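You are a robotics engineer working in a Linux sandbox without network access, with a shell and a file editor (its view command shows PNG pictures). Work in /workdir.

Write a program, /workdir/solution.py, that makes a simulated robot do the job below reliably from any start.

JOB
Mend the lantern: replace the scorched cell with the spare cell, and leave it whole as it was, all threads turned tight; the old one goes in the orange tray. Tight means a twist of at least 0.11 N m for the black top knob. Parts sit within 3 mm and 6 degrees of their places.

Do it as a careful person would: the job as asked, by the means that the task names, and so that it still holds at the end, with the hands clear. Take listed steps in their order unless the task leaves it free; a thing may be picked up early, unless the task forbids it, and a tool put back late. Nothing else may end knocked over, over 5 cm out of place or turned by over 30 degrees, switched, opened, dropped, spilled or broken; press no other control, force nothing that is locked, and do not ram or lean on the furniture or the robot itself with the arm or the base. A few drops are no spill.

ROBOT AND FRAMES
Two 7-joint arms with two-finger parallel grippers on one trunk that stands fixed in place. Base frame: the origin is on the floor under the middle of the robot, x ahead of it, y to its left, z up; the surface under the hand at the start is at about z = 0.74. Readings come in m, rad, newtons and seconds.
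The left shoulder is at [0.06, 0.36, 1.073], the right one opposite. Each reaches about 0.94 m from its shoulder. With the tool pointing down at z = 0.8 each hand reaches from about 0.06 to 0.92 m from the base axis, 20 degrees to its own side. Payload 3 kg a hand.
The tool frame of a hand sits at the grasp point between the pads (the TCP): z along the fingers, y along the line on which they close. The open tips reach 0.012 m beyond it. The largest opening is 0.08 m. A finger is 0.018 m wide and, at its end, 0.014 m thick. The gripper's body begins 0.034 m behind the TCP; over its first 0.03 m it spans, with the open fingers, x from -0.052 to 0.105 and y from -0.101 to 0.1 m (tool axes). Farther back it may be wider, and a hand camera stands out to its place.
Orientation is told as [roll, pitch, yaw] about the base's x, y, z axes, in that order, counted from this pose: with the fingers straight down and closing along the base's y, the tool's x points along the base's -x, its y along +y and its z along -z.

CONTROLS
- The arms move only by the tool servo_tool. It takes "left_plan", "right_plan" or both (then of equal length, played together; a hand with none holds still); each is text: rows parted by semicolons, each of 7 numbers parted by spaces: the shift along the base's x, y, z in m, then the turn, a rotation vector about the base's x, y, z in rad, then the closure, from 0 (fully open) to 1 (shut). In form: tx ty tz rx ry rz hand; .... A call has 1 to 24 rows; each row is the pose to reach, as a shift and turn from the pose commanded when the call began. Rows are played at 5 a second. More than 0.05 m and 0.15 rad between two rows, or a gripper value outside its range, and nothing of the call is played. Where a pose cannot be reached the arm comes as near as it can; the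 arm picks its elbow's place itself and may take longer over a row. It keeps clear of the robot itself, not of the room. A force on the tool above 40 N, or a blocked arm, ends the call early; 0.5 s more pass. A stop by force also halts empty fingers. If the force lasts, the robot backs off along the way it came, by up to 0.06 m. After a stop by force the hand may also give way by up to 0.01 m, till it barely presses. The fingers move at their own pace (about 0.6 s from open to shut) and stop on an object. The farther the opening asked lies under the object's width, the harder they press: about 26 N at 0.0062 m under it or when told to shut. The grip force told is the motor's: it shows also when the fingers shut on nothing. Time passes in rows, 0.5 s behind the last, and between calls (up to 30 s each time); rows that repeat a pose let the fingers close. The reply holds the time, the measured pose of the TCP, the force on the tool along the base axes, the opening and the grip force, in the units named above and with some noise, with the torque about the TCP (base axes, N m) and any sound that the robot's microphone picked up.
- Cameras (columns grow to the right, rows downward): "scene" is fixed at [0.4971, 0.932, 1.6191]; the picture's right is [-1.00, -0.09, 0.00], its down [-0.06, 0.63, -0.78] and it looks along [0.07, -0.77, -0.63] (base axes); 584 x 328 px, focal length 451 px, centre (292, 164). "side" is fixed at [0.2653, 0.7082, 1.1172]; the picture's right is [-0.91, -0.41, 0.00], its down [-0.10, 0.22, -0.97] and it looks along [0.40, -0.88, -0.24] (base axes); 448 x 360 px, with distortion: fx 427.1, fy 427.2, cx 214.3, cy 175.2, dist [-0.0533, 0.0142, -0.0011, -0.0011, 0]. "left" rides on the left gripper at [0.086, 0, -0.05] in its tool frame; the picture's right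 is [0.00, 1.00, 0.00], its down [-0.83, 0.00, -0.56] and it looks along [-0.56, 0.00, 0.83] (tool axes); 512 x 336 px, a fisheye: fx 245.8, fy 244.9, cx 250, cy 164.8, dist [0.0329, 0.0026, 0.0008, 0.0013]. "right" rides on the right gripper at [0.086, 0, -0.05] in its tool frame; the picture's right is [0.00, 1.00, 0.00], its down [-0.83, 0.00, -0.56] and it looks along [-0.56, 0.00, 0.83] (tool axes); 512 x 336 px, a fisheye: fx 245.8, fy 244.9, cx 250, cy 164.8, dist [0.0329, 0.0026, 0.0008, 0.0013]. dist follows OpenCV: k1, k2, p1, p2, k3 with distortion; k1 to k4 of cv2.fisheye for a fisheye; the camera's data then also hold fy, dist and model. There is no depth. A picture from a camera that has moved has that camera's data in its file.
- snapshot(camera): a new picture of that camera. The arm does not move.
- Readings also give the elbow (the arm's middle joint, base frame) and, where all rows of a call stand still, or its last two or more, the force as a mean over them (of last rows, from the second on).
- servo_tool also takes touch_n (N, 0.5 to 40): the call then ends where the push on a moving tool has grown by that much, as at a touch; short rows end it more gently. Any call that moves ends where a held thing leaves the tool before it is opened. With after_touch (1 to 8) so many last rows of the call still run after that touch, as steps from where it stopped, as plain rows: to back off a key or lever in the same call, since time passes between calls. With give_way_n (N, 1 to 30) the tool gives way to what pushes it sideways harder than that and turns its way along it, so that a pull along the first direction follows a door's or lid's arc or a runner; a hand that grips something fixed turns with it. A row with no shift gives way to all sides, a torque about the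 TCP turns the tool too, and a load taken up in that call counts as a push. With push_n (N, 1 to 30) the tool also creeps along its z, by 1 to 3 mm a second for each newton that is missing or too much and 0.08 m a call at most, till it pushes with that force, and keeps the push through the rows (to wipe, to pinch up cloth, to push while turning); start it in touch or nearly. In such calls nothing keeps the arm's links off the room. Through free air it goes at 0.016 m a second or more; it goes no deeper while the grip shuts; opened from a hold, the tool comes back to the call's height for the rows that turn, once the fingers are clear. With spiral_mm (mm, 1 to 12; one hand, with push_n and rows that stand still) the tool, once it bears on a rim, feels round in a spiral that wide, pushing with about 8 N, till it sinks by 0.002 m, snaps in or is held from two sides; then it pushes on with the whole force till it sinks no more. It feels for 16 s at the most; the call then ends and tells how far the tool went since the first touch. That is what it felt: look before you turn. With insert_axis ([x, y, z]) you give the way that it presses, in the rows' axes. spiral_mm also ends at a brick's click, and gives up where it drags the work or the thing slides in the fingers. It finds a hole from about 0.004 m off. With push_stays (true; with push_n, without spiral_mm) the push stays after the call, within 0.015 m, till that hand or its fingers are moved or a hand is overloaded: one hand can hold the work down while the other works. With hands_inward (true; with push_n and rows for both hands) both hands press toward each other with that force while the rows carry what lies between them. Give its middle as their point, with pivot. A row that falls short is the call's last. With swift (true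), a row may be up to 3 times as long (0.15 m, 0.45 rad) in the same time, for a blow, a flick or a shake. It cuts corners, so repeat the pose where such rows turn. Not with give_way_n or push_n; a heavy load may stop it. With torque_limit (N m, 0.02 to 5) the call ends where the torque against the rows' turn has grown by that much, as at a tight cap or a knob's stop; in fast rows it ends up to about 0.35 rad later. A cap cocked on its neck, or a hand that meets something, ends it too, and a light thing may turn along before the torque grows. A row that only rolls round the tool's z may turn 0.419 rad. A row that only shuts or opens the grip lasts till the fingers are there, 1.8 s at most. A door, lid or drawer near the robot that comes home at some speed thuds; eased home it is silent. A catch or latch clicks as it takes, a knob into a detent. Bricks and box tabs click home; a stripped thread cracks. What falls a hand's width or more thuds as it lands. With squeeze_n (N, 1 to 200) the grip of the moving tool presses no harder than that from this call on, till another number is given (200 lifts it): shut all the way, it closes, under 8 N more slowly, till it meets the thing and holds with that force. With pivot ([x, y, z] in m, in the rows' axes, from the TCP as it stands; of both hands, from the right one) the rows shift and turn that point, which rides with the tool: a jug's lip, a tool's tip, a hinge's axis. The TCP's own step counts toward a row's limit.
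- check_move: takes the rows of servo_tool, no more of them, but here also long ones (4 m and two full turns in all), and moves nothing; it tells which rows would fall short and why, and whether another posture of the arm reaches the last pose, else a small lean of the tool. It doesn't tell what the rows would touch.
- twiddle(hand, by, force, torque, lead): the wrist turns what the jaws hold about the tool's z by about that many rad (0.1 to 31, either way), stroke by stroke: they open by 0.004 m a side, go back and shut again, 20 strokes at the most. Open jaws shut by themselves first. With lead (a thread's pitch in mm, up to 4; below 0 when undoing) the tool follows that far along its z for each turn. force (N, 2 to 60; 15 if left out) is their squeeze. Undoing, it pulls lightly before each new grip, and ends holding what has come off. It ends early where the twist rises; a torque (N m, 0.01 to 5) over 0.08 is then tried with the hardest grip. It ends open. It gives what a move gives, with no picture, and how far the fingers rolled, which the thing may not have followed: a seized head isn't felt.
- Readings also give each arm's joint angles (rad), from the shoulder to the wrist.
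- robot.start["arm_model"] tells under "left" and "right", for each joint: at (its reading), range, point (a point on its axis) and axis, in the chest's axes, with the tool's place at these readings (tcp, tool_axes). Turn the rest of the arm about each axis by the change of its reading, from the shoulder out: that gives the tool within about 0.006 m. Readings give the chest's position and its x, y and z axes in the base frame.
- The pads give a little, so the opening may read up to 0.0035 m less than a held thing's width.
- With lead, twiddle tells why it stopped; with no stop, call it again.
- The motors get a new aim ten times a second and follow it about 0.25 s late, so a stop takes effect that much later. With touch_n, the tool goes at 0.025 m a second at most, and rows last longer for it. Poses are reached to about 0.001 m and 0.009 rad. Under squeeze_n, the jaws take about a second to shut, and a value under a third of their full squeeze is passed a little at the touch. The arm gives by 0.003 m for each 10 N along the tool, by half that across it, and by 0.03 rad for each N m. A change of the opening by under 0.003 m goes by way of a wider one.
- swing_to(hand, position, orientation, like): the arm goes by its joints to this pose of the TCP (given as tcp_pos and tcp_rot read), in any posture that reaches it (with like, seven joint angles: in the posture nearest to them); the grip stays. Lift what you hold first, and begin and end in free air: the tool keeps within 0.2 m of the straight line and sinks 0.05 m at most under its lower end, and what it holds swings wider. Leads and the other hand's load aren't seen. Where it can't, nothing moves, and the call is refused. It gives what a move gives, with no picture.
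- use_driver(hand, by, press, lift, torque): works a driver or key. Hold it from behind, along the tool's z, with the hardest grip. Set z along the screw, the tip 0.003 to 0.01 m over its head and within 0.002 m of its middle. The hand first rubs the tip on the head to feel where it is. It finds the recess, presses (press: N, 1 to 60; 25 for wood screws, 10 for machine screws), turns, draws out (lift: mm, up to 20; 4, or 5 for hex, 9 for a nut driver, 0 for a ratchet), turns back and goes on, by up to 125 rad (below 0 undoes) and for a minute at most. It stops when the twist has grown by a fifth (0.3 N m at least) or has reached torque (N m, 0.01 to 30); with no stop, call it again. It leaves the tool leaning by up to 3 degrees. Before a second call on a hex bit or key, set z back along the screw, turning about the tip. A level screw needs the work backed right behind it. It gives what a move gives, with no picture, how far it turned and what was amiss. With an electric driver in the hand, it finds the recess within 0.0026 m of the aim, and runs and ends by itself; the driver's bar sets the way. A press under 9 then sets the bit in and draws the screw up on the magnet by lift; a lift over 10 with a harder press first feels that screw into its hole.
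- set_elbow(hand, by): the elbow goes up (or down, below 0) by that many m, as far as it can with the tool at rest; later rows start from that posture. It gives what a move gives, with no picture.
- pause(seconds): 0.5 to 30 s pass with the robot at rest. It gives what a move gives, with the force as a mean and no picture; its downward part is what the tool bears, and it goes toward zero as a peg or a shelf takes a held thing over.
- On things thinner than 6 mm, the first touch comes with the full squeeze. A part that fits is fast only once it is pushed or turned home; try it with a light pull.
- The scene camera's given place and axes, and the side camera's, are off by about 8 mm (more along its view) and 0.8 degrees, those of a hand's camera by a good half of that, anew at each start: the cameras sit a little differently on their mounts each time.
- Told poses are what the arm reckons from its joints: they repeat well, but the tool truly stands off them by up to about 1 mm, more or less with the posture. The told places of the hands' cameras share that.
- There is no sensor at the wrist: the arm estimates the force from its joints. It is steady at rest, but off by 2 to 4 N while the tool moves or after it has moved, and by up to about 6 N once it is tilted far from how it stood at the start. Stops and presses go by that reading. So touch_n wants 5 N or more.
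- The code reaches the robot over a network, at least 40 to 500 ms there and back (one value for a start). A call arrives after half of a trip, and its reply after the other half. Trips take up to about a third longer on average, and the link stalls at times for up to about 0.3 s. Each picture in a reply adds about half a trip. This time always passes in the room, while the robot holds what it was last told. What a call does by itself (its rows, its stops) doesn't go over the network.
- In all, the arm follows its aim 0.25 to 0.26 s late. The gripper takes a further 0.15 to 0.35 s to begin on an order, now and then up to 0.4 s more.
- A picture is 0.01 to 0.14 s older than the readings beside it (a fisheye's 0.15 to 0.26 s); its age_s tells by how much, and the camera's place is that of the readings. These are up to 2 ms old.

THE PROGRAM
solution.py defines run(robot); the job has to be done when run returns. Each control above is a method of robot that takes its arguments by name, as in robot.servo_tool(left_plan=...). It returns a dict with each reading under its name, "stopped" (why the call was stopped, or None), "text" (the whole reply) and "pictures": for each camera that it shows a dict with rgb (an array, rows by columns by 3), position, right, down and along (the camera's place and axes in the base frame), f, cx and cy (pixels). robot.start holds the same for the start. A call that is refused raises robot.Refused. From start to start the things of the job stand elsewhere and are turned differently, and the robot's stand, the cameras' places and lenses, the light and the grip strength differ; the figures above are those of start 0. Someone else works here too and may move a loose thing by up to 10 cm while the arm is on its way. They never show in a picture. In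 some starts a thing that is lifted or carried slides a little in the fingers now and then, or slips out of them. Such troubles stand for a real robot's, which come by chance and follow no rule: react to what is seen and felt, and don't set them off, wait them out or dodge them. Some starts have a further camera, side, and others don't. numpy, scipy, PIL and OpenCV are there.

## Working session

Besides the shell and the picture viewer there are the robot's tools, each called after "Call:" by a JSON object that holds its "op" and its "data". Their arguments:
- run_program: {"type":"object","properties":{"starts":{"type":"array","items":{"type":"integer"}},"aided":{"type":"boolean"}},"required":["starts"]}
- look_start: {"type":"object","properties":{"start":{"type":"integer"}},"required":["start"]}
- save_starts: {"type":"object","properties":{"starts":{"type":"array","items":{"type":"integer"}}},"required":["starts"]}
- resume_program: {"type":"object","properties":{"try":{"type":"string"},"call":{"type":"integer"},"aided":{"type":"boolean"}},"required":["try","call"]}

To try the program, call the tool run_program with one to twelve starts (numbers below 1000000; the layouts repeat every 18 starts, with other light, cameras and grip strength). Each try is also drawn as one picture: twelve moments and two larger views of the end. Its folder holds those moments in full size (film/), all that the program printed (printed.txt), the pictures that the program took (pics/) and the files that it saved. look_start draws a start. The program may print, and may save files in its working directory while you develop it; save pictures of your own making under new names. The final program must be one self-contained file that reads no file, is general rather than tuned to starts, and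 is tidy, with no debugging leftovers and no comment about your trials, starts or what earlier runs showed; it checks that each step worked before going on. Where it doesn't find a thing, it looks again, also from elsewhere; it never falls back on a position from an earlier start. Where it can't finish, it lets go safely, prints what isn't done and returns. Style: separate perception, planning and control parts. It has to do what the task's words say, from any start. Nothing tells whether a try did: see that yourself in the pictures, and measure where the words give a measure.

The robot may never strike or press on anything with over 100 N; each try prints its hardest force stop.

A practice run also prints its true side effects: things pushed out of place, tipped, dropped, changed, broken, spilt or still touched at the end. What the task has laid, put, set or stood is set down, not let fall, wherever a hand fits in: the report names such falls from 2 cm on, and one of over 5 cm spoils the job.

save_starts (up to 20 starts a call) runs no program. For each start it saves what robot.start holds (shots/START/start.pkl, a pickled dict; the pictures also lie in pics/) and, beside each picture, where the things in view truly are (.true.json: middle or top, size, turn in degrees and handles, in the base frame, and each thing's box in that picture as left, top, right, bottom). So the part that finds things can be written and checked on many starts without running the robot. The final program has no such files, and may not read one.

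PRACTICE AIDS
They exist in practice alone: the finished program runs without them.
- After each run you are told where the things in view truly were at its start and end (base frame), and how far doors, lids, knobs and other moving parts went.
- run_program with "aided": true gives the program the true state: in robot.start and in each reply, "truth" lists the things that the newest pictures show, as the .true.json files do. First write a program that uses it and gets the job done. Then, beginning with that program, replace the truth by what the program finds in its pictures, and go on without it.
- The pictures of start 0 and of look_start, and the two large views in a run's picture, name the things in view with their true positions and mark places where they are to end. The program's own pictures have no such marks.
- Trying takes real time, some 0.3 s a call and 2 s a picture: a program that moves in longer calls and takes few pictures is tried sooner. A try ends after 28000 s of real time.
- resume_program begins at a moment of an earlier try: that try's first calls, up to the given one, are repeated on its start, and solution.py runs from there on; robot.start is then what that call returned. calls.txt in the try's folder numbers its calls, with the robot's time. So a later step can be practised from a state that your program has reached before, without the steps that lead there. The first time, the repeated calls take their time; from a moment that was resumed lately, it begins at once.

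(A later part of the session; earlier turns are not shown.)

Call:
{"op": "run_program", "data": {"starts": [0,5,14,15,1,8,13,17], "aided": true}}

```text
start 0: the program ran to its end; ended at 1480 s after 953 calls; force stops 0; side effects: none; picture: runs/041_start0/film.png
truly, at the start (base frame, m): green lantern foot middle [0.567, -0.096, 0.806], turned -142.0 degrees; spare cell middle [0.67, 0.0, 0.772], turned -13.0 degrees; lantern hood middle [0.546, -0.113, 0.809], turned -142.0 degrees; black top knob middle [0.546, -0.113, 0.874], turned -142.0 degrees; scrap top [0.83, 0.174, 0.744], turned -90.0 degrees; spare cell stand middle [0.73, -0.276, 0.752], turned -90.0 degrees; orange tray middle [0.83, 0.174, 0.754], turned -90.0 degrees
truly, at the end (base frame, m): green lantern foot middle [0.565, -0.125, 0.806], turned -139.0 degrees; spare cell middle [0.534, -0.129, 0.786], turned -128.0 degrees; lantern hood middle [0.545, -0.142, 0.809], turned -148.0 degrees; black top knob middle [0.704, -0.231, 0.753], turned 100.0 degrees; scorched cell middle [0.837, 0.175, 0.753], turned 77.0 degrees; scrap top [0.83, 0.174, 0.744], turned -90.0 degrees
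t230 Trouble: the knob has slipped out of the fingers.
t336 Trouble: the lamp deck has slipped out of the fingers.
t518 Trouble: the spare cell has slipped out of the fingers.
t821 Trouble: the lamp deck has slipped out of the fingers.
t1073 Trouble: the knob has slipped out of the fingers.
t1264 Trouble: the fingers have missed the knob.
t1316 Trouble: no hand can get at the knob.
t1345 Trouble: no hand can get at the knob.
t1375 Trouble: no hand can get at the knob.
t1405 Trouble: no hand can get at the knob.
t1431 Trouble: no hand can get at the knob.
t1462 Trouble: no hand can get at the knob.
t1480 Not done: screw the knob tight; leave the lantern as it stood; check the work.

start 5: the program ran to its end; ended at 1828 s after 1122 calls; force stops 0; side effects: none; picture: runs/041_start5/film.png
truly, at the start (base frame, m): green lantern foot middle [0.724, -0.094, 0.806], turned -141.0 degrees; spare cell middle [0.748, -0.474, 0.772], turned 117.0 degrees; lantern hood middle [0.704, -0.11, 0.809], turned -141.0 degrees; black top knob middle [0.704, -0.11, 0.874], turned -141.0 degrees; scrap top [0.83, 0.074, 0.744], turned -90.0 degrees; orange tray middle [0.83, 0.074, 0.754], turned -90.0 degrees; spare cell stand middle [0.73, -0.376, 0.752], turned -90.0 degrees; lantern leaflet middle [0.938, -0.276, 0.873], turned -95.0 degrees
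truly, at the end (base frame, m): green lantern foot middle [0.722, -0.091, 0.806], turned -139.0 degrees; spare cell middle [0.691, -0.096, 0.786], turned -128.0 degrees; lantern hood middle [0.702, -0.108, 0.809], turned -150.0 degrees; black top knob middle [0.702, -0.109, 0.874], turned -71.0 degrees; scorched cell middle [0.837, 0.078, 0.753], turned 119.0 degrees; scrap top [0.83, 0.074, 0.744], turned -90.0 degrees; copper link middle [0.505, 0.65, 0.745], turned -90.0 degrees; black terminal lug middle [0.58, 0.654, 0.76], turned -90.0 degrees
t238 Trouble: the knob has slipped out of the fingers.
t361 Trouble: the lamp deck has slipped out of the fingers.
t504 Trouble: the spare cell has slipped out of the fingers.
t579 Trouble: the spare cell has slipped out of the fingers.
t958 Trouble: the lamp deck has slipped out of the fingers.
t1054 Trouble: the fingers have missed the lamp deck.
t1352 Trouble: the knob has slipped out of the fingers.
t1764 The knob is tight: it took about 0.33 N m.
t1828 The lantern is mended.

start 14: the program ran to its end; ended at 1541 s after 983 calls; force stops 0; side effects: none; picture: runs/041_start14/film.png
truly, at the start (base frame, m): green lantern foot middle [0.658, -0.155, 0.806], turned -27.0 degrees; spare cell middle [0.554, -0.297, 0.772], turned -169.0 degrees; lantern hood middle [0.681, -0.166, 0.809], turned -27.0 degrees; black top knob middle [0.681, -0.166, 0.874], turned -27.0 degrees; scrap top [0.83, 0.074, 0.744], turned -90.0 degrees; orange tray middle [0.83, 0.074, 0.754], turned -90.0 degrees; spare cell stand middle [0.73, -0.376, 0.752], turned -90.0 degrees
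truly, at the end (base frame, m): green lantern foot middle [0.659, -0.155, 0.806], turned -28.0 degrees; spare cell middle [0.674, -0.181, 0.786], turned -61.0 degrees; lantern hood middle [0.682, -0.167, 0.809], turned -33.0 degrees; black top knob middle [0.682, -0.167, 0.874], turned -179.0 degrees; scorched cell middle [0.834, 0.074, 0.753], turned 100.0 degrees; scrap top [0.83, 0.074, 0.744], turned -90.0 degrees; copper link middle [0.505, 0.65, 0.745], turned -90.0 degrees; black terminal lug middle [0.58, 0.654, 0.76], turned -90.0 degrees
t257 Trouble: the knob has slipped out of the fingers.
t372 Trouble: the lamp deck has slipped out of the fingers.
t518 Trouble: the spare cell has slipped out of the fingers.
t616 Trouble: the lamp deck has slipped out of the fingers.
t1086 Trouble: the knob has slipped out of the fingers.
t1486 The knob is tight: it took about 0.19 N m.
t1541 The lantern is mended.

start 15: the program ran to its end; ended at 1638 s after 1053 calls; force stops 0; side effects: none; picture: runs/041_start15/film.png
truly, at the start (base frame, m): green lantern foot middle [0.618, -0.232, 0.806], turned -86.0 degrees; spare cell middle [0.651, -0.385, 0.772], turned 28.0 degrees; lantern hood middle [0.62, -0.258, 0.809], turned -86.0 degrees; black top knob middle [0.62, -0.258, 0.874], turned -86.0 degrees; scrap top [0.813, -0.246, 0.744], turned -83.0 degrees; spare cell stand middle [0.73, -0.426, 0.752], turned -90.0 degrees
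truly, at the end (base frame, m): green lantern foot middle [0.618, -0.232, 0.806], turned -87.0 degrees; spare cell middle [0.603, -0.258, 0.786], turned -5.0 degrees; lantern hood middle [0.619, -0.258, 0.809], turned -91.0 degrees; black top knob middle [0.619, -0.257, 0.874], turned -45.0 degrees; scorched cell middle [0.813, -0.238, 0.753], turned 179.0 degrees; scrap top [0.813, -0.246, 0.744], turned -83.0 degrees; copper link middle [0.505, 0.6, 0.745], turned -90.0 degrees; black terminal lug middle [0.58, 0.604, 0.76], turned -90.0 degrees
t237 Trouble: the knob has slipped out of the fingers.
t349 Trouble: the lamp deck has slipped out of the fingers.
t489 Trouble: the spare cell has slipped out of the fingers.
t854 Trouble: the lamp deck has slipped out of the fingers.
t1186 Trouble: the knob has slipped out of the fingers.
t1585 The knob is tight: it took about 0.32 N m.
t1638 The lantern is mended.

start 1: the program ran to its end; ended at 1127 s after 621 calls; force stops 0; side effects: none; picture: runs/041_start1/film.png
truly, at the start (base frame, m): green lantern foot middle [0.796, -0.133, 0.806], turned -75.0 degrees; spare cell middle [0.577, -0.268, 0.772], turned 146.0 degrees; lantern hood middle [0.803, -0.159, 0.809], turned -75.0 degrees; black top knob middle [0.803, -0.159, 0.874], turned -75.0 degrees; scrap top [0.822, 0.036, 0.744], turned -12.0 degrees; orange tray middle [0.822, 0.036, 0.754], turned -12.0 degrees
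truly, at the end (base frame, m): green lantern foot middle [0.796, -0.138, 0.806], turned -69.0 degrees; purple cell middle [0.819, -0.173, 0.786], turned -69.0 degrees; purple cell middle [0.808, -0.145, 0.786], turned -69.0 degrees; spare cell middle [0.789, -0.168, 0.786], turned -135.0 degrees; white lamp deck middle [0.761, -0.212, 0.764], turned 147.0 degrees; lantern hood middle [0.719, -0.36, 0.795], turned -84.0 degrees; black top knob middle [0.73, -0.107, 0.755], turned -110.0 degrees; scorched cell middle [0.827, 0.036, 0.753], turned 77.0 degrees; scrap top [0.822, 0.036, 0.744], turned -11.0 degrees
t264 Trouble: the knob has slipped out of the fingers.
t393 Trouble: the lamp deck has slipped out of the fingers.
t546 Trouble: the spare cell has slipped out of the fingers.
t883 Trouble: the lamp deck has slipped out of the fingers.
t953 Trouble: the fingers have met something over the lamp deck.
t982 Trouble: the fingers have met something over the lamp deck.
t1008 Trouble: the fingers have met something over the lamp deck.
t1036 Trouble: the fingers have met something over the lamp deck.
t1063 Trouble: the fingers have met something over the lamp deck.
t1089 Trouble: the fingers have met something over the lamp deck.
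t1116 Trouble: the fingers have met something over the lamp deck.
t1127 Not done: put the lamp deck back; put the hood back; screw the knob tight; leave the lantern as it stood; check the work.

start 8: the program ran to its end; ended at 789 s after 441 calls; force stops 0; side effects: none; picture: runs/041_start8/film.png
truly, at the start (base frame, m): green lantern foot middle [0.764, -0.18, 0.806], turned -76.0 degrees; spare cell middle [0.758, -0.308, 0.772], turned -165.0 degrees; lantern hood middle [0.77, -0.205, 0.809], turned -76.0 degrees; black top knob middle [0.77, -0.205, 0.874], turned -76.0 degrees; scrap top [0.83, 0.024, 0.744], turned -90.0 degrees
truly, at the end (base frame, m): green lantern foot middle [0.759, -0.187, 0.806], turned -68.0 degrees; purple cell middle [0.782, -0.222, 0.786], turned -68.0 degrees; purple cell middle [0.771, -0.194, 0.786], turned -68.0 degrees; spare cell middle [0.8, -0.304, 0.773], turned -103.0 degrees; white lamp deck middle [0.706, -0.143, 0.769], turned 76.0 degrees; lantern hood middle [0.78, -0.479, 0.795], turned -89.0 degrees; black top knob middle [0.651, -0.08, 0.75], turned 35.0 degrees; scorched cell middle [0.835, 0.023, 0.753], turned 76.0 degrees; scrap top [0.83, 0.024, 0.744], turned -90.0 degrees; copper link middle [0.505, 0.6, 0.745], turned -90.0 degrees; black terminal lug middle [0.58, 0.604, 0.76], turned -90.0 degrees
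t252 Trouble: the knob has slipped out of the fingers.
t375 Trouble: the lamp deck has slipped out of the fingers.
t520 Trouble: the spare cell has slipped out of the fingers.
t576 Trouble: no hand can get at the spare cell.
t604 Trouble: no hand can get at the spare cell.
t637 Trouble: no hand can get at the spare cell.
t672 Trouble: no hand can get at the spare cell.
t706 Trouble: no hand can get at the spare cell.
t741 Trouble: no hand can get at the spare cell.
t773 Trouble: no hand can get at the spare cell.
t789 Not done: put the spare cell in; put the lamp deck back; put the hood back; screw the knob tight; leave the lantern as it stood; check the work.

start 13: the program ran to its end; ended at 1334 s after 744 calls; force stops 0; side effects: none; picture: runs/041_start13/film.png
truly, at the start (base frame, m): green lantern foot middle [0.736, -0.012, 0.806], turned -56.0 degrees; spare cell middle [0.759, -0.19, 0.772], turned 156.0 degrees; lantern hood middle [0.751, -0.033, 0.809], turned -56.0 degrees; black top knob middle [0.751, -0.033, 0.874], turned -56.0 degrees; scrap top [0.83, 0.174, 0.744], turned -90.0 degrees; spare cell stand middle [0.73, -0.276, 0.752], turned -90.0 degrees; lantern leaflet middle [0.982, -0.129, 0.873], turned -82.0 degrees
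truly, at the end (base frame, m): green lantern foot middle [0.737, -0.01, 0.806], turned -50.0 degrees; purple cell middle [0.769, -0.036, 0.786], turned -50.0 degrees; purple cell middle [0.751, -0.013, 0.786], turned -50.0 degrees; spare cell middle [0.74, -0.041, 0.786], turned -160.0 degrees; white lamp deck middle [0.755, 0.098, 0.757], turned -105.0 degrees; lantern hood middle [0.563, 0.12, 0.795], turned -27.0 degrees; black top knob middle [0.614, -0.086, 0.755], turned -116.0 degrees; scorched cell middle [0.837, 0.171, 0.753], turned 76.0 degrees; scrap top [0.83, 0.174, 0.744], turned -90.0 degrees
t262 Trouble: the knob has slipped out of the fingers.
t391 Trouble: the lamp deck has slipped out of the fingers.
t616 Trouble: the spare cell has slipped out of the fingers.
t704 Trouble: the spare cell has slipped out of the fingers.
t785 Trouble: the spare cell has slipped out of the fingers.
t1036 Trouble: the lamp deck has slipped out of the fingers.
t1119 Trouble: the lamp deck has slipped out of the fingers.
t1183 Trouble: the fingers have met something over the lamp deck.
t1210 Trouble: the fingers have met something over the lamp deck.
t1237 Trouble: the fingers have met something over the lamp deck.
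t1266 Trouble: the fingers have met something over the lamp deck.
t1294 Trouble: the fingers have met something over the lamp deck.
t1321 Trouble: the fingers have met something over the lamp deck.
t1334 Not done: put the lamp deck back; put the hood back; screw the knob tight; leave the lantern as it stood; check the work.

start 17: the program ran to its end; ended at 1504 s after 973 calls; force stops 0; side effects: none; picture: runs/041_start17/film.png
truly, at the start (base frame, m): green lantern foot middle [0.706, -0.174, 0.806], turned -69.0 degrees; spare cell middle [0.779, -0.284, 0.772], turned 62.0 degrees; lantern hood middle [0.715, -0.199, 0.809], turned -69.0 degrees; black top knob middle [0.715, -0.199, 0.874], turned -69.0 degrees; scrap top [0.83, 0.074, 0.744], turned -90.0 degrees; spare cell stand middle [0.73, -0.376, 0.752], turned -90.0 degrees
truly, at the end (base frame, m): green lantern foot middle [0.706, -0.176, 0.806], turned -68.0 degrees; lantern hood middle [0.716, -0.2, 0.809], turned 179.0 degrees; black top knob middle [0.716, -0.2, 0.874], turned -38.0 degrees; scorched cell middle [0.834, 0.076, 0.753], turned 99.0 degrees; scrap top [0.83, 0.074, 0.744], turned -90.0 degrees; copper link middle [0.505, 0.65, 0.745], turned -90.0 degrees; black terminal lug middle [0.58, 0.654, 0.76], turned -90.0 degrees
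t245 Trouble: the knob has slipped out of the fingers.
t353 Trouble: the lamp deck has slipped out of the fingers.
t481 Trouble: the spare cell has slipped out of the fingers.
t761 Trouble: the lamp deck has slipped out of the fingers.
t1060 Trouble: the knob has slipped out of the fingers.
t1434 The knob is tight: it took about 0.26 N m.
t1504 The lantern is mended.
```

```bash
cd /workdir; f(){ grep -v "look p\|fit_held True" | cut -c1-190; }; echo == 0; awk '/DROP knob/{n++} n>=2' runs/041_start0/log.txt | f | head -62; echo == 1;  awk '/DROP lamp/{n++} n>=2' runs/041_start1/log.txt | f | head -36
```

```text
== 0
t1068 c715   DROP knob S(0.5193 -0.0195 0.8296 y162 l-56)
t1073 c719 PRINT Trouble: the knob has slipped out of the fingers.
t1074 c720 screw_on
t1074 c720  search knob
t1098 c738  search knob -> None knob[0.8 -4.2 -0.4] tilt57/57 old[-2.  1.9 -4.7] tilt90/90 tray[0. 1.] foot[-0.1 0.2] y-0/-143 cpu8.7
t1098 c738  insert knob 0.0062
t1098 c738   clear_way knob
t1098 c738    slide_lantern [ 0.00290867 -0.02985866  0.        ]
t1110 c741     approach [4: S(0.5441 -0.1144 0.8490 y27 l0)] 0.9050 -> S(0.5441 -0.1144 0.8490 y27 l0) S(0.5447 -0.1143 0.9156 y27 l0) cpu0.0
t1110 c742     check lantern -> True knob[0. -5. -0.4] tilt57/57 old[-2.  1.9 -4.7] tilt90/90 tray[0. 1.] foot[-1.3 -0.6] y1/-143 cpu0.6
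t1116 c745     lower 0.8987 -> False S(0.5422 -0.1147 0.8986 y27 l0) cpu0.0
t1116 c746     check lantern -> True knob[0.3 -4.4 -0.4] tilt57/57 old[-2.  1.9 -4.7] tilt90/90 tray[0. 1.] foot[-0.8 -0.5] y1/-143 cpu0.7
t1125 c751     lower 0.8487 -> False S(0.5444 -0.1160 0.8492 y27 l-0) cpu0.0
t1135 c760     check lantern -> True knob[-0.5 -4. -0.4] tilt57/54 old[-2.  1.9 -4.7] tilt90/90 foot[-1.1 -0.6] y-2/-140 cpu0.6
t1135 c760    slide_lantern [ 0.00290867 -0.02985866  0.        ] -> None strayed [-0.001 -0.03   0.    -0.022] cpu2.0
t1135 c760   pick knob
t1146 c766    approach [2: S(0.5278 -0.0453 0.7567 y163 l-50)] 0.9050 -> S(0.5278 -0.0453 0.7567 y163 l-50) S(0.5276 -0.0452 0.9195 y163 l-50) cpu0.1
t1146 c767    check knob -> True knob[-0. -3.6 -0.5] tilt57/54 old[-2.  1.9 -4.7] tilt90/90 tray[0. 1.] foot[-1.4 -0.8] y1/-140 cpu0.4
t1162 c773    lower 0.8067 -> False S(0.5278 -0.0443 0.8068 y160 l-50) cpu0.0
t1162 c774    check knob -> True knob[-0.1 -2.7 -0.5] tilt57/54 old[-2.  1.9 -4.7] tilt90/90 tray[0. 1.] foot[-1.3 0.1] y1/-140 cpu0.4
t1169 c777    lower 0.7567 -> False S(0.5286 -0.0426 0.7569 y154 l-50) cpu0.0
t1172 c780    grip knob -> None w0.0273 cpu0.0
t1174 c782      fit_held False [0. 0. 0.] lean7.3
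t1174 c782    check None -> True knob*[0.9 -1.3 -0.2] tilt57/57 old[-2.  1.9 -4.7] tilt90/90 tray[0. 1.] foot[-1.1 -0. ] y1/-140 cpu0.5
t1174 c782   park knob right
t1188 c789    approach [309: S(0.6198 -0.3000 0.7569 y6 l7)] 0.7800 -> S(0.6198 -0.3000 0.7569 y6 l7) S(0.6195 -0.2997 0.7976 y6 l7) cpu0.4
t1188 c790      fit_held False [0. 0. 0.] lean7.3
t1188 c790    check None -> True knob*[-0.3 1.3 -0.4] tilt0/70 old[-2.  1.9 -4.7] tilt90/90 foot[-1.1 -0. ] y1/-140 cpu0.3
t1194 c792      ! stopped in row 14 (right hand): the force on the tool changed by as mu [] [0.6203, -0.2998, 0.76] [0.5, -0.6, -0.8]
t1194 c792    lower 0.7489 -> True S(0.6203 -0.2998 0.7600 y6 l7) cpu0.0
t1197 c795    check knob -> True knob[-1.8 0.8 -3.2] tilt0/57 old[-2.  1.9 -4.7] tilt90/90 foot[-1.1 -0. ] y1/-140 cpu0.2
t1197 c795   pick knob
t1201 c798    approach [35: S(0.6162 -0.3042 0.7570 y6 l0)] 0.9050 -> S(0.6162 -0.3042 0.7570 y6 l0) S(0.6164 -0.3038 0.9159 y6 l0) cpu0.0
t1201 c799    check knob -> True knob[-3.4 1. -3.2] tilt0/57 old[-2.  1.9 -4.7] tilt90/90 foot[-1.8 -0.4] y1/-140 cpu0.4
t1215 c804    lower 0.8070 -> False S(0.6146 -0.3043 0.8067 y6 l0) cpu0.0
t1215 c805    check knob -> True knob[-2.  0.9 -3.2] tilt0/57 old[-2.  1.9 -4.7] tilt90/90 foot[-1.8 -0.4] y1/-140 cpu0.2
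t1220 c807    lower 0.7570 -> False S(0.6163 -0.3041 0.7580 y6 l-0) cpu0.0
t1223 c809    grip knob -> None w0.0286 cpu0.0
t1224 c811      fit_held False [0. 0. 0.] lean0.1
t1224 c811    check None -> True knob*[-1.2 2.1 -3.6] tilt0/57 old[-2.  1.9 -4.7] tilt90/90 foot[-1.8 -0.4] y1/-140 cpu0.3
t1231 c815   approach [1: S(0.5442 -0.1421 0.8954 y98 l0)] 0.7800 -> S(0.5442 -0.1421 0.8954 y98 l0) S(0.5445 -0.1431 0.9052 y98 l0) cpu0.1
t1231 c816     fit_held False [ 0. -0.  0.] lean0.1
t1231 c816   check lantern -> True knob*[-1.5 -2. -3.5] tilt0/57 old[-2.  1.9 -4.7] tilt90/90 foot[-0.9 -0.7] y1/-140 cpu0.8
t1235 c818   lower 0.8954 -> False S(0.5448 -0.1418 0.8956 y98 l0) cpu0.0
t1235 c819     fit_held False [ 0. -0.  0.] lean0.1
t1235 c819   check lantern -> True knob*[-2.2 -1.7 -3.1] tilt0/57 old[-2.  1.9 -4.7] tilt90/90 foot[-0.9 -0.4] y1/-140 cpu0.8
t1240 c824     fit_held False [0. 0. 0.] lean0.1
t1240 c824   check lantern -> True knob*[-1.1 -1.6 -3.2] tilt0/57 old[-2.  1.9 -4.7] tilt90/90 foot[-1. -0.7] y1/-140 cpu0.7
t1243 c826     ! stopped in row 7 (right hand): the force on the tool changed by as muc [] [0.546, -0.1422, 0.8847] [1.0, -0.6, -0.5]
t1243 c826   lower 0.8725 -> True S(0.5460 -0.1422 0.8847 y98 l-0) cpu0.0
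t1247 c829  watch_lantern -> 0.0028 undone35.64 Tz-0.08 F[0.2, -0.6, -2.3] rel117 old[-2.  1.9 -4.7] tilt90/90 tray[0. 1.] foot[-0.1 -0.2] y0/-139 cpu0.4
t1251 c831  watch_lantern -> -0.0051 undone35.64 Tz0.01 F[1.1, -0.2, -1.3] rel117 old[-2.  1.9 -4.7] tilt90/90 tray[0. 1.] foot[-0.5 -0.2] y-0/-139 cpu0.4
t1254 c833  grip knob -> None w0.0281 cpu0.0
t1258 c836  watch_lantern -> 0.0196 undone31.72 Tz-0.06 F[0.4, 0.1, -2.8] rel221 old[-2.  1.9 -4.7] tilt90/90 tray[0. 1.] foot[-0.7 -0.3] y1/-139 cpu0.4
t1262 c838  watch_lantern -> -0.0032 undone31.73 Tz-0.02 F[0.0, 1.1, -2.8] rel21 old[-2.  1.9 -4.7] tilt90/90 tray[0. 1.] foot[-0.9 -0.7] y1/-139 cpu0.4
t1264 c840    !  ['heard: thud'] [0.5448, -0.1428, 0.8856] [-0.2, 1.6, -2.0]
t1264 c840 PRINT Trouble: the fingers have missed the knob.
t1265 c841 screw_on
t1265 c841  search knob
t1288 c858  search knob -> None knob[-0.3 0.9 -0.4] tilt57/54 old[-2.  1.9 -4.7] tilt90/90 foot[-0.8 0. ] y1/-139 cpu9.8
t1288 c858  insert knob 0.0062
t1288 c858   clear_way knob
== 1
t877 c497   DROP lamp deck S(0.7333 -0.1960 0.8184 y163 l-53)
t879 c498     ELBOW [0.315, -0.281, 1.2609] [0.323, 0.702, -0.068, 1.82, -2.021, 0.459, -0.675] [0.7333, -0.1962, 0.8184] [-0.007, 0.929, 2.843]
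t880 c499     ELBOW [0.298, -0.2861, 1.284] [0.325, 0.614, -0.077, 1.862, -1.946, 0.435, -0.766] [0.7328, -0.1965, 0.8582] [-0.007, 0.927, 2.845]
t882 c500     ELBOW [0.298, -0.2861, 1.284] [0.325, 0.616, -0.077, 1.862, -1.948, 0.435, -0.764] [0.7329, -0.1965, 0.8582] [-0.007, 0.928, 2.843]
t883 c501     ELBOW [0.298, -0.2861, 1.284] [0.325, 0.614, -0.077, 1.862, -1.948, 0.435, -0.764] [0.7329, -0.1965, 0.8582] [-0.007, 0.928, 2.843]
t883 c501 PRINT Trouble: the lamp deck has slipped out of the fingers.
t884 c502   ELBOW [0.298, -0.2861, 1.284] [0.325, 0.614, -0.077, 1.862, -1.948, 0.435, -0.764] [0.7329, -0.1965, 0.8582] [-0.007, 0.928, 2.843]
t884 c502 put_in lamp deck
t884 c502  search lamp deck
t914 c520  search lamp deck -> None knob[1.1 -0.  0. ] tilt90/90 hood[0.9 -0.5 -0.4] deck[0.7 -0.9 -0.6] tilt16/17 old[1.4 3. -4.5] tilt90/90 tray[3. 2.] foot[0.6 -0.3] y0/-69 cpu10.6
t914 c520  insert lamp deck
t914 c520   pick lamp deck
t929 c523    approach [1: S(0.7606 -0.2144 0.7700 y-3 l35)] 0.9050 -> S(0.7606 -0.2144 0.7700 y-3 l35) S(0.7609 -0.2150 0.9185 y-3 l17) cpu0.0
t929 c524    check lamp deck -> True knob[1. -0.2 0. ] tilt90/90 hood[0.7 -0.6 -0.4] deck[0.3 -0.8 -0.1] tilt16/17 old[1.5 2.4 -4.6] tilt90/90 tray[3. 1.] foot[0.4 -0.5] y0/-69 cpu0.6
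t944 c529    lower 0.8205 -> False S(0.7603 -0.2145 0.8206 y-3 l35) cpu0.0
t944 c530    check lamp deck -> True knob[0.8 -0.2 0.1] tilt90/90 hood[0.7 -0.6 -0.4] deck[0.7 -0.5 -0.2] tilt16/17 old[1.5 2.4 -4.6] tilt90/90 tray[3. 1.] foot[0.5 -0.3] y0/-69 cpu0.4
t953 c535      ! stopped in row 17 (right hand): the force on the tool changed by as mu [] [0.761, -0.2136, 0.7786] [0.8, -1.4, 1.8]
t953 c535    lower 0.7704 -> True S(0.7610 -0.2136 0.7786 y-3 l35) cpu0.0
t953 c535 PRINT Trouble: the fingers have met something over the lamp deck.
t953 c535 put_in lamp deck
t953 c535  insert lamp deck
t953 c535   pick lamp deck
t958 c538    approach [1: S(0.7606 -0.2140 0.7704 y-3 l35)] 0.9050 -> S(0.7606 -0.2140 0.7704 y-3 l35) S(0.7605 -0.2133 0.9176 y-3 l17) cpu0.0
t958 c539    check lamp deck -> True knob[1.3 0.1 0. ] tilt90/90 hood[1. -0.3 -0.4] deck[0.6 -0.6 -0. ] tilt16/17 old[1.7 2.7 -4.6] tilt90/90 tray[3. 1.] foot[0.8 -0.2] y0/-69 cpu0.6
t972 c544    lower 0.8205 -> False S(0.7610 -0.2147 0.8213 y-3 l35) cpu0.0
t972 c545    check lamp deck -> True knob[1.5 -0.4 0.1] tilt90/90 hood[1. -0.3 -0.4] deck[0.7 -0.7 -0.2] tilt16/17 old[1.7 2.7 -4.6] tilt90/90 tray[3. 1.] foot[0.6 -0.6] y0/-69 cpu0.4
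t982 c550      ! stopped in row 16 (right hand): the force on the tool changed by as mu [] [0.7601, -0.2142, 0.7791] [1.6, -2.7, 3.0]
t982 c550    lower 0.7704 -> True S(0.7601 -0.2142 0.7791 y-3 l35) cpu0.0
t982 c550 PRINT Trouble: the fingers have met something over the lamp deck.
t982 c550 put_in lamp deck
t982 c550  insert lamp deck
t982 c550   pick lamp deck
t986 c553    approach [1: S(0.7606 -0.2143 0.7704 y-3 l35)] 0.9050 -> S(0.7606 -0.2143 0.7704 y-3 l35) S(0.7605 -0.2147 0.9181 y-3 l18) cpu0.0
t986 c554    check lamp deck -> True knob[1. -0.3 0. ] tilt90/90 hood[0.7 -0.6 -0.5] deck[0.2 -0.9 -0.1] tilt16/17 old[1.3 2.2 -4.6] tilt90/90 tray[2. 1.] foot[0.3 -0.6] y0/-69 cpu0.6
t1001 c559    lower 0.8205 -> False S(0.7604 -0.2139 0.8204 y-3 l35) cpu0.0
t1001 c560    check lamp deck -> True knob[0.8 -0.5 0.1] tilt90/90 hood[0.7 -0.6 -0.5] deck[0.6 -0.6 -0.2] tilt16/17 old[1.3 2.2 -4.6] tilt90/90 tray[2. 1.] foot[0.5 -0.5] y0/-69 cpu0.5
```

```bash
cd /workdir; f(){ grep -v "fit_held True" | cut -c1-190; }; echo == 8; awk '/DROP spare/{n++} n>=1' runs/041_start8/log.txt | f | head -26; echo == 13;  awk '/DROP lamp/{n++} n>=2' runs/041_start13/log.txt | f | head -75; echo == 5; grep -B22 -A3 "missed the lamp" runs/041_start5/log.txt | f; grep -h "slide_lantern.*->" runs/041*/log.txt | cut -c1-150
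```

```text
== 8
t514 c312   DROP spare cell S(0.8039 -0.3029 0.8267 y-8 l-11)
t520 c316 PRINT Trouble: the spare cell has slipped out of the fingers.
t521 c317 put_in spare cell
t521 c317  search spare cell
t521 c318     look p065 right S(0.8040 -0.3033 0.8673 y-8 l-11)
t525 c322     look p066 right S(0.7657 -0.3062 0.9524 y4 l-9)
t531 c326     look p067 right S(0.7912 -0.3672 0.9441 y79 l0)
t541 c332     look p068 right S(0.7819 -0.2418 0.9431 y-70 l0)
t541 c332  search spare cell -> None knob[-0.2 1.1 -0.1] tilt180/180 hood[-1.1 -0.3 -0.4] deck[0.8 0. 0.9] tilt38/39 old[-1.3 -0.2 -3.9] tilt90/90 spare[-0.7 -0.7 -0.3] tilt91/90 tray[-0. -1
t541 c332  insert spare cell
t541 c332   clear_way spare cell
t541 c332    search spare cell
t541 c333       look p069 right S(0.7819 -0.2418 0.9431 y-70 l0)
t560 c337       look p070 right S(0.7603 -0.3076 0.9524 y4 l-9)
t566 c341       look p071 right S(0.7871 -0.3687 0.9435 y79 l0)
t576 c347       look p072 right S(0.7778 -0.2433 0.9443 y-70 l0)
t576 c347    search spare cell -> None knob[-0.2 0.8 -0.1] tilt180/180 hood[-1.1 -0.7 -0.4] deck[0.8 -0.8 0.9] tilt38/39 old[-1.3 -0.2 -3.9] tilt90/90 spare[-0.8 -0.8 -0.4] tilt91/90 tray[-0
t576 c347 PRINT Trouble: no hand can get at the spare cell.
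t576 c347 put_in spare cell
t576 c347  insert spare cell
t576 c347   clear_way spare cell
t576 c347    search spare cell
t576 c348       look p073 right S(0.7778 -0.2433 0.9443 y-70 l0)
t589 c352       look p074 right S(0.7604 -0.3081 0.9522 y4 l-9)
t594 c356       look p075 right S(0.7860 -0.3695 0.9434 y78 l-0)
t604 c362       look p076 right S(0.7768 -0.2445 0.9439 y-70 l-0)
== 13
t1114 c635   DROP lamp deck S(0.7153 0.0976 0.8328 y186 l-46)
t1119 c639 PRINT Trouble: the lamp deck has slipped out of the fingers.
t1121 c640 put_in lamp deck
t1121 c640  search lamp deck
t1121 c641     look p116 right S(0.7158 0.0972 0.8735 y185 l-47)
t1133 c648     look p117 right S(0.6759 0.0695 0.9518 y35 l-9)
t1139 c652     look p118 right S(0.7368 0.0362 0.9442 y109 l-0)
t1149 c658     look p119 right S(0.6651 0.1385 0.9441 y-40 l0)
t1149 c658  search lamp deck -> None knob[1.3 -0.8 0. ] tilt90/90 hood[0.6 -0.4 -0.3] deck[0.8 -0.  0.1] old[0.5 1.2 -4.2] tilt90/90 tray[2. -1.] foot[0.4 -0.6] y-0/-50 cpu8.9
t1149 c658  insert lamp deck
t1149 c658   pick lamp deck
t1162 c661    approach [2: S(0.7558 0.0980 0.7640 y-12 l35)] 0.9050 -> S(0.7558 0.0980 0.7640 y-12 l35) S(0.7555 0.0977 0.9190 y-12 l17) cpu0.0
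t1162 c662      look p120 right S(0.7555 0.0977 0.9190 y-12 l17)
t1162 c662    check lamp deck -> True knob[1.3 -0.8 0. ] tilt90/90 hood[0.6 -0.4 -0.3] deck[0.9 -0.1 0.2] old[0.5 1.6 -4. ] tilt90/90 tray[2. -0.] foot[0.8 -0.9] y-0/-50 cpu0.5
t1176 c667    lower 0.8141 -> False S(0.7559 0.0982 0.8132 y-12 l35) cpu0.0
t1176 c668      look p121 right S(0.7559 0.0982 0.8132 y-12 l35)
t1176 c668    check lamp deck -> True knob[1.3 -0.8 0. ] tilt90/90 hood[0.6 -0.4 -0.3] deck[1. 0.3 0.5] old[1.5 1.2 -3.1] tilt90/90 tray[3. -1.] foot[0.8 -0.4] y-0/-50 cpu0.6
t1183 c670      ! stopped in row 18 (right hand): the arm was blocked (forearm on someth [] [0.7612, 0.1, 0.7778] [-0.6, -0.2, -2.6]
t1183 c670    lower 0.7644 -> True S(0.7612 0.1000 0.7778 y-12 l36) cpu0.0
t1183 c670 PRINT Trouble: the fingers have met something over the lamp deck.
t1183 c670 put_in lamp deck
t1183 c670  insert lamp deck
t1183 c670   pick lamp deck
t1188 c673    approach [2: S(0.7560 0.0983 0.7644 y-12 l35)] 0.9050 -> S(0.7560 0.0983 0.7644 y-12 l35) S(0.7561 0.0978 0.9182 y-12 l17) cpu0.0
t1188 c674      look p122 right S(0.7561 0.0978 0.9182 y-12 l17)
t1188 c674    check lamp deck -> True knob[1.3 -0.8 0. ] tilt90/90 hood[-0.4 -0.4 -0.3] deck[1. -0.4 0.3] old[0.7 1.8 -4. ] tilt90/90 tray[2. -0.] foot[0.9 -1.3] y-0/-50 cpu0.5
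t1203 c679    lower 0.8142 -> False S(0.7563 0.0974 0.8142 y-11 l35) cpu0.0
t1203 c680      look p123 right S(0.7563 0.0974 0.8142 y-11 l35)
t1203 c680    check lamp deck -> True knob[1.3 -0.8 0. ] tilt90/90 hood[-0.4 -0.4 -0.3] deck[1.3 0.4 0.7] old[1.6 1.4 -3. ] tilt90/90 tray[3. -0.] foot[1. -0.3] y-0/-50 cpu0.6
t1210 c683      ! stopped in row 18 (right hand): the arm was blocked (forearm on someth [] [0.7618, 0.1018, 0.7798] [-1.9, -0.4, -2.9]
t1210 c683    lower 0.7645 -> True S(0.7618 0.1018 0.7798 y-12 l36) cpu0.0
t1210 c683 PRINT Trouble: the fingers have met something over the lamp deck.
t1210 c683 put_in lamp deck
t1210 c683  insert lamp deck
t1210 c683   pick lamp deck
t1215 c686    approach [2: S(0.7563 0.0984 0.7645 y-12 l35)] 0.9050 -> S(0.7563 0.0984 0.7645 y-12 l35) S(0.7562 0.0981 0.9188 y-12 l17) cpu0.0
t1215 c687      look p124 right S(0.7562 0.0981 0.9188 y-12 l17)
t1215 c687    check lamp deck -> True knob[1.3 -0.8 0. ] tilt90/90 hood[-1.4 -0.4 -0.3] deck[2.2 0.3 0.3] old[2.1 2.6 -4. ] tilt90/90 tray[3. 1.] foot[2.1 -0.7] y-0/-50 cpu0.5
t1230 c692    lower 0.8142 -> False S(0.7575 0.0984 0.8139 y-12 l35) cpu0.0
t1230 c693      look p125 right S(0.7575 0.0984 0.8139 y-12 l35)
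t1230 c693    check lamp deck -> True knob[1.3 -0.8 0. ] tilt90/90 hood[-1.4 -0.4 -0.3] deck[1.2 0.3 0.5] old[1.4 1.3 -3.1] tilt90/90 tray[3. -0.] foot[0.8 -0.2] y0/-50 cpu0.6
t1237 c695      ! stopped in row 18 (right hand): the arm was blocked (forearm on someth [] [0.7611, 0.0946, 0.7889] [0.3, 0.8, -3.2]
t1237 c695    lower 0.7644 -> True S(0.7611 0.0946 0.7889 y-12 l36) cpu0.0
t1237 c695 PRINT Trouble: the fingers have met something over the lamp deck.
t1237 c695 put_in lamp deck
t1237 c695  insert lamp deck
t1237 c695   pick lamp deck
t1241 c698    approach [2: S(0.7562 0.0983 0.7644 y-12 l35)] 0.9050 -> S(0.7562 0.0983 0.7644 y-12 l35) S(0.7569 0.0982 0.9185 y-11 l17) cpu0.0
t1241 c699      look p126 right S(0.7569 0.0982 0.9185 y-11 l17)
t1241 c699    check lamp deck -> True knob[1.3 -0.8 0. ] tilt90/90 hood[-1.4 -0.4 -0.3] deck[1. -0.3 0.3] old[0.6 1.5 -4. ] tilt90/90 tray[2. -0.] foot[0.9 -1.1] y-0/-50 cpu0.5
t1256 c704    lower 0.8141 -> False S(0.7564 0.0981 0.8136 y-11 l35) cpu0.0
t1256 c705      look p127 right S(0.7564 0.0981 0.8136 y-11 l35)
t1256 c705    check lamp deck -> True knob[1.3 -0.8 0. ] tilt90/90 hood[-1.4 -0.4 -0.3] deck[1.1 0.3 0.3] old[1.4 1.2 -3.4] tilt90/90 tray[3. -1.] foot[0.9 -0.3] y-0/-50 cpu0.6
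t1266 c710      ! stopped in row 17 (right hand): the arm was blocked (forearm on someth [] [0.7597, 0.1013, 0.781] [-2.1, -0.4, -4.0]
t1266 c710    lower 0.7641 -> True S(0.7597 0.1013 0.7810 y-12 l36) cpu0.0
t1266 c710 PRINT Trouble: the fingers have met something over the lamp deck.
t1266 c710 put_in lamp deck
t1266 c710  insert lamp deck
t1266 c710   pick lamp deck
t1270 c713    approach [2: S(0.7561 0.0983 0.7641 y-12 l35)] 0.9050 -> S(0.7561 0.0983 0.7641 y-12 l35) S(0.7561 0.0985 0.9178 y-12 l17) cpu0.0
t1270 c714      look p128 right S(0.7561 0.0985 0.9178 y-12 l17)
t1270 c714    check lamp deck -> True knob[1.3 -0.8 0. ] tilt90/90 hood[-2.4 -0.4 -0.3] deck[0.8 -0.1 0.3] old[0.4 1.6 -4. ] tilt90/90 tray[2. -0.] foot[0.8 -0.8] y-0/-50 cpu0.5
t1285 c719    lower 0.8141 -> False S(0.7560 0.0977 0.8138 y-12 l35) cpu0.0
t1285 c720      look p129 right S(0.7560 0.0977 0.8138 y-12 l35)
t1285 c720    check lamp deck -> True knob[1.3 -0.8 0. ] tilt90/90 hood[-2.4 -0.4 -0.3] deck[1. 0.3 0.4] old[1.3 1.2 -3.3] tilt90/90 tray[3. -1.] foot[0.7 -0.3] y-0/-50 cpu0.6
t1294 c725      ! stopped in row 17 (right hand): the arm was blocked (forearm on someth [] [0.7612, 0.102, 0.7831] [-0.6, 0.5, -4.1]
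t1294 c725    lower 0.7642 -> True S(0.7612 0.1020 0.7831 y-12 l35) cpu0.0
t1294 c725 PRINT Trouble: the fingers have met something over the lamp deck.
t1294 c725 put_in lamp deck
t1294 c725  insert lamp deck
t1294 c725   pick lamp deck
t1299 c728    approach [2: S(0.7560 0.0983 0.7642 y-12 l35)] 0.9050 -> S(0.7560 0.0983 0.7642 y-12 l35) S(0.7564 0.0979 0.9182 y-12 l17) cpu0.0
t1299 c729      look p130 right S(0.7564 0.0979 0.9182 y-12 l17)
t1299 c729    check lamp deck -> True knob[1.3 -0.8 0. ] tilt90/90 hood[-2.4 -0.4 -0.3] deck[1. 0.1 0.3] old[0.4 1.7 -4.1] tilt90/90 tray[2. -0.] foot[0.9 -0.5] y-0/-50 cpu0.5
t1314 c734    lower 0.8141 -> False S(0.7562 0.0989 0.8137 y-12 l35) cpu0.0
== 5
t987 c598  search lamp deck -> None knob[0.1 -1.3 -0.4] tilt57/54 hood[-0.4 -0. -0.2] deck[0.1 -0.2 -0.7] tilt32/33 old[-0. -1.6 -4.2] tilt90/90 tray[2. -1.] foot[-0.8 0. ] y0/-140 cpu11.9
t987 c598  insert lamp deck
t987 c598   FORCED SLIDE
t987 c598   slide_lantern [ 0.0285427  -0.00923657  0.        ]
t1003 c601    approach [4: S(0.7032 -0.1097 0.8680 y21 l0)] 0.9050 -> S(0.7032 -0.1097 0.8680 y21 l0) S(0.7034 -0.1092 0.9162 y21 l-0) cpu0.0
t1003 c602      look p109 right S(0.7034 -0.1092 0.9162 y21 l-0)
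t1003 c602    check lantern -> True knob[0.1 -1.3 -0.4] tilt57/54 hood[-0.4 -0. -0.2] deck[0.1 -0.1 -0.3] tilt32/33 old[-0.7 0.5 -4.3] tilt90/90 tray[1. 2.] foot[-0.5 -0.1] y0/-140 cpu0.5
t1006 c604    lower 0.9181 -> False S(0.7033 -0.1090 0.9163 y21 l0) cpu0.0
t1006 c605      look p110 right S(0.7033 -0.1090 0.9163 y21 l0)
t1006 c605    check lantern -> True knob[0.1 -1.3 -0.4] tilt57/54 hood[-0.4 -0. -0.2] deck[0. -0.3 -0.3] tilt32/33 old[-0.9 0. -4.3] tilt90/90 tray[1. 1.] foot[-0.7 -0.3] y0/-140 cpu0.5
t1015 c610    lower 0.8681 -> False S(0.7035 -0.1101 0.8678 y21 l-0) cpu0.0
t1024 c616      look p111 right S(0.7319 -0.1193 0.9181 y21 l0)
t1024 c616    check lantern -> False knob[0.1 -1.3 -0.4] tilt57/54 hood[-0.4 -0. -0.2] deck[-7.4 0.2 11.7] tilt32/0 old[-1.1 0.3 -4.4] tilt90/90 tray[1. 1.] foot[-0.1 -0.4] y0/-125 cpu0.5
t1024 c616   slide_lantern [ 0.0285427  -0.00923657  0.        ] -> None strayed [ 0.019 -0.016 -0.     0.275] cpu1.7
t1024 c616   pick lamp deck
t1029 c619    approach [5: S(0.6472 -0.0964 0.7745 y-22 l20)] 0.9050 -> S(0.6472 -0.0964 0.7745 y-22 l20) S(0.6474 -0.0968 0.9189 y-22 l17) cpu0.0
t1029 c620      look p112 right S(0.6474 -0.0968 0.9189 y-22 l17)
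t1029 c620    check lamp deck -> True knob[0.8 -1.4 -0.4] tilt57/54 hood[-0.4 -0. -0.2] deck[-11.8  5.3 11.7] tilt32/0 old[-0.2 -0.4 -4.4] tilt90/90 tray[2. 1.] foot[-0.1 -0.5] y1/-125 cpu0.
t1042 c625    lower 0.8245 -> False S(0.6425 -0.0913 0.8246 y-26 l20) cpu0.0
t1042 c626      look p113 right S(0.6425 -0.0913 0.8246 y-26 l20)
t1042 c626    check lamp deck -> True knob[0.6 -1.4 -0.5] tilt57/54 hood[-0.4 -0. -0.2] deck[-13.8  6.1 11.6] tilt32/0 old[1.  0.3 -4.1] tilt90/90 tray[3. 1.] foot[-0.1 -0.6] y1/-125 cpu0.6
t1051 c631    lower 0.7744 -> False S(0.6409 -0.0901 0.7753 y-24 l20) cpu0.0
t1054 c633 PRINT Trouble: the fingers have missed the lamp deck.
t1055 c634 put_in lamp deck
t1055 c634  insert lamp deck
t1055 c634   pick lamp deck
t1135 c760    slide_lantern [ 0.00290867 -0.02985866  0.        ] -> None strayed [-0.001 -0.03   0.    -0.022] cpu2.0
t578 c373   slide_lantern [0.02693562 0.01320879 0.        ] -> None strayed [0.005 0.005 0.    0.066] cpu2.1
t959 c594    slide_lantern [ 0.02962136 -0.00475132  0.        ] -> None strayed [0.006 0.007 0.    0.046] cpu2.3
t989 c613    slide_lantern [ 0.02970867 -0.00417069  0.        ] -> None strayed [0.033 0.003 0.    0.053] cpu1.9
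t1252 c775   slide_lantern [ 0.020304   -0.02208501  0.        ] -> None strayed [ 0.011 -0.017 -0.     0.096] cpu2.3
t534 c350   slide_lantern [-0.01204829  0.02747433  0.        ] -> None strayed [-0.01   0.023 -0.     0.07 ] cpu1.8
t954 c606    slide_lantern [ 0.02103883 -0.02138615  0.        ] -> None strayed [ 0.005  0.003 -0.     0.231] cpu1.9
t1024 c616   slide_lantern [ 0.0285427  -0.00923657  0.        ] -> None strayed [ 0.019 -0.016 -0.     0.275] cpu1.7
t1414 c842   slide_lantern [ 0.02380819 -0.01825295  0.        ] -> None strayed [ 0.036 -0.031 -0.     0.515] cpu2.2
```

```bash
cd /workdir; ls; wc -l src/*; cat build.py; ls runs 2>/dev/null | tail -5
```

```text
build.py
crop.py
dev
ls_truth.py
mont.py
pics
pr.sh
runs
shots
solution.py
solution_032.py
solution_035.py
solution_037.py
src
src_021
src_024
src_026
src_032
src_035
src_037
src_old
start0
topng.py
v
  189 src/a_geometry.py
  179 src/b_models.py
  658 src/c_perception.py
  420 src/d_planning.py
  616 src/e_control.py
 2062 total
import sys
parts=[open('/workdir/src/%s.py'%n).read().strip('\n') for n in('a_geometry','b_models','c_perception','d_planning','e_control')]
text='\n\n\n'.join(parts)+'\n'
for extra in sys.argv[1:]: text+='\n\n'+open('/workdir/dev/%s.py'%extra).read()
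open('/workdir/solution.py','w').write(text)
compile(text,'solution.py','exec'); print(len(text.split('\n')),'lines')
041_start14
041_start15
041_start17
041_start5
041_start8
```

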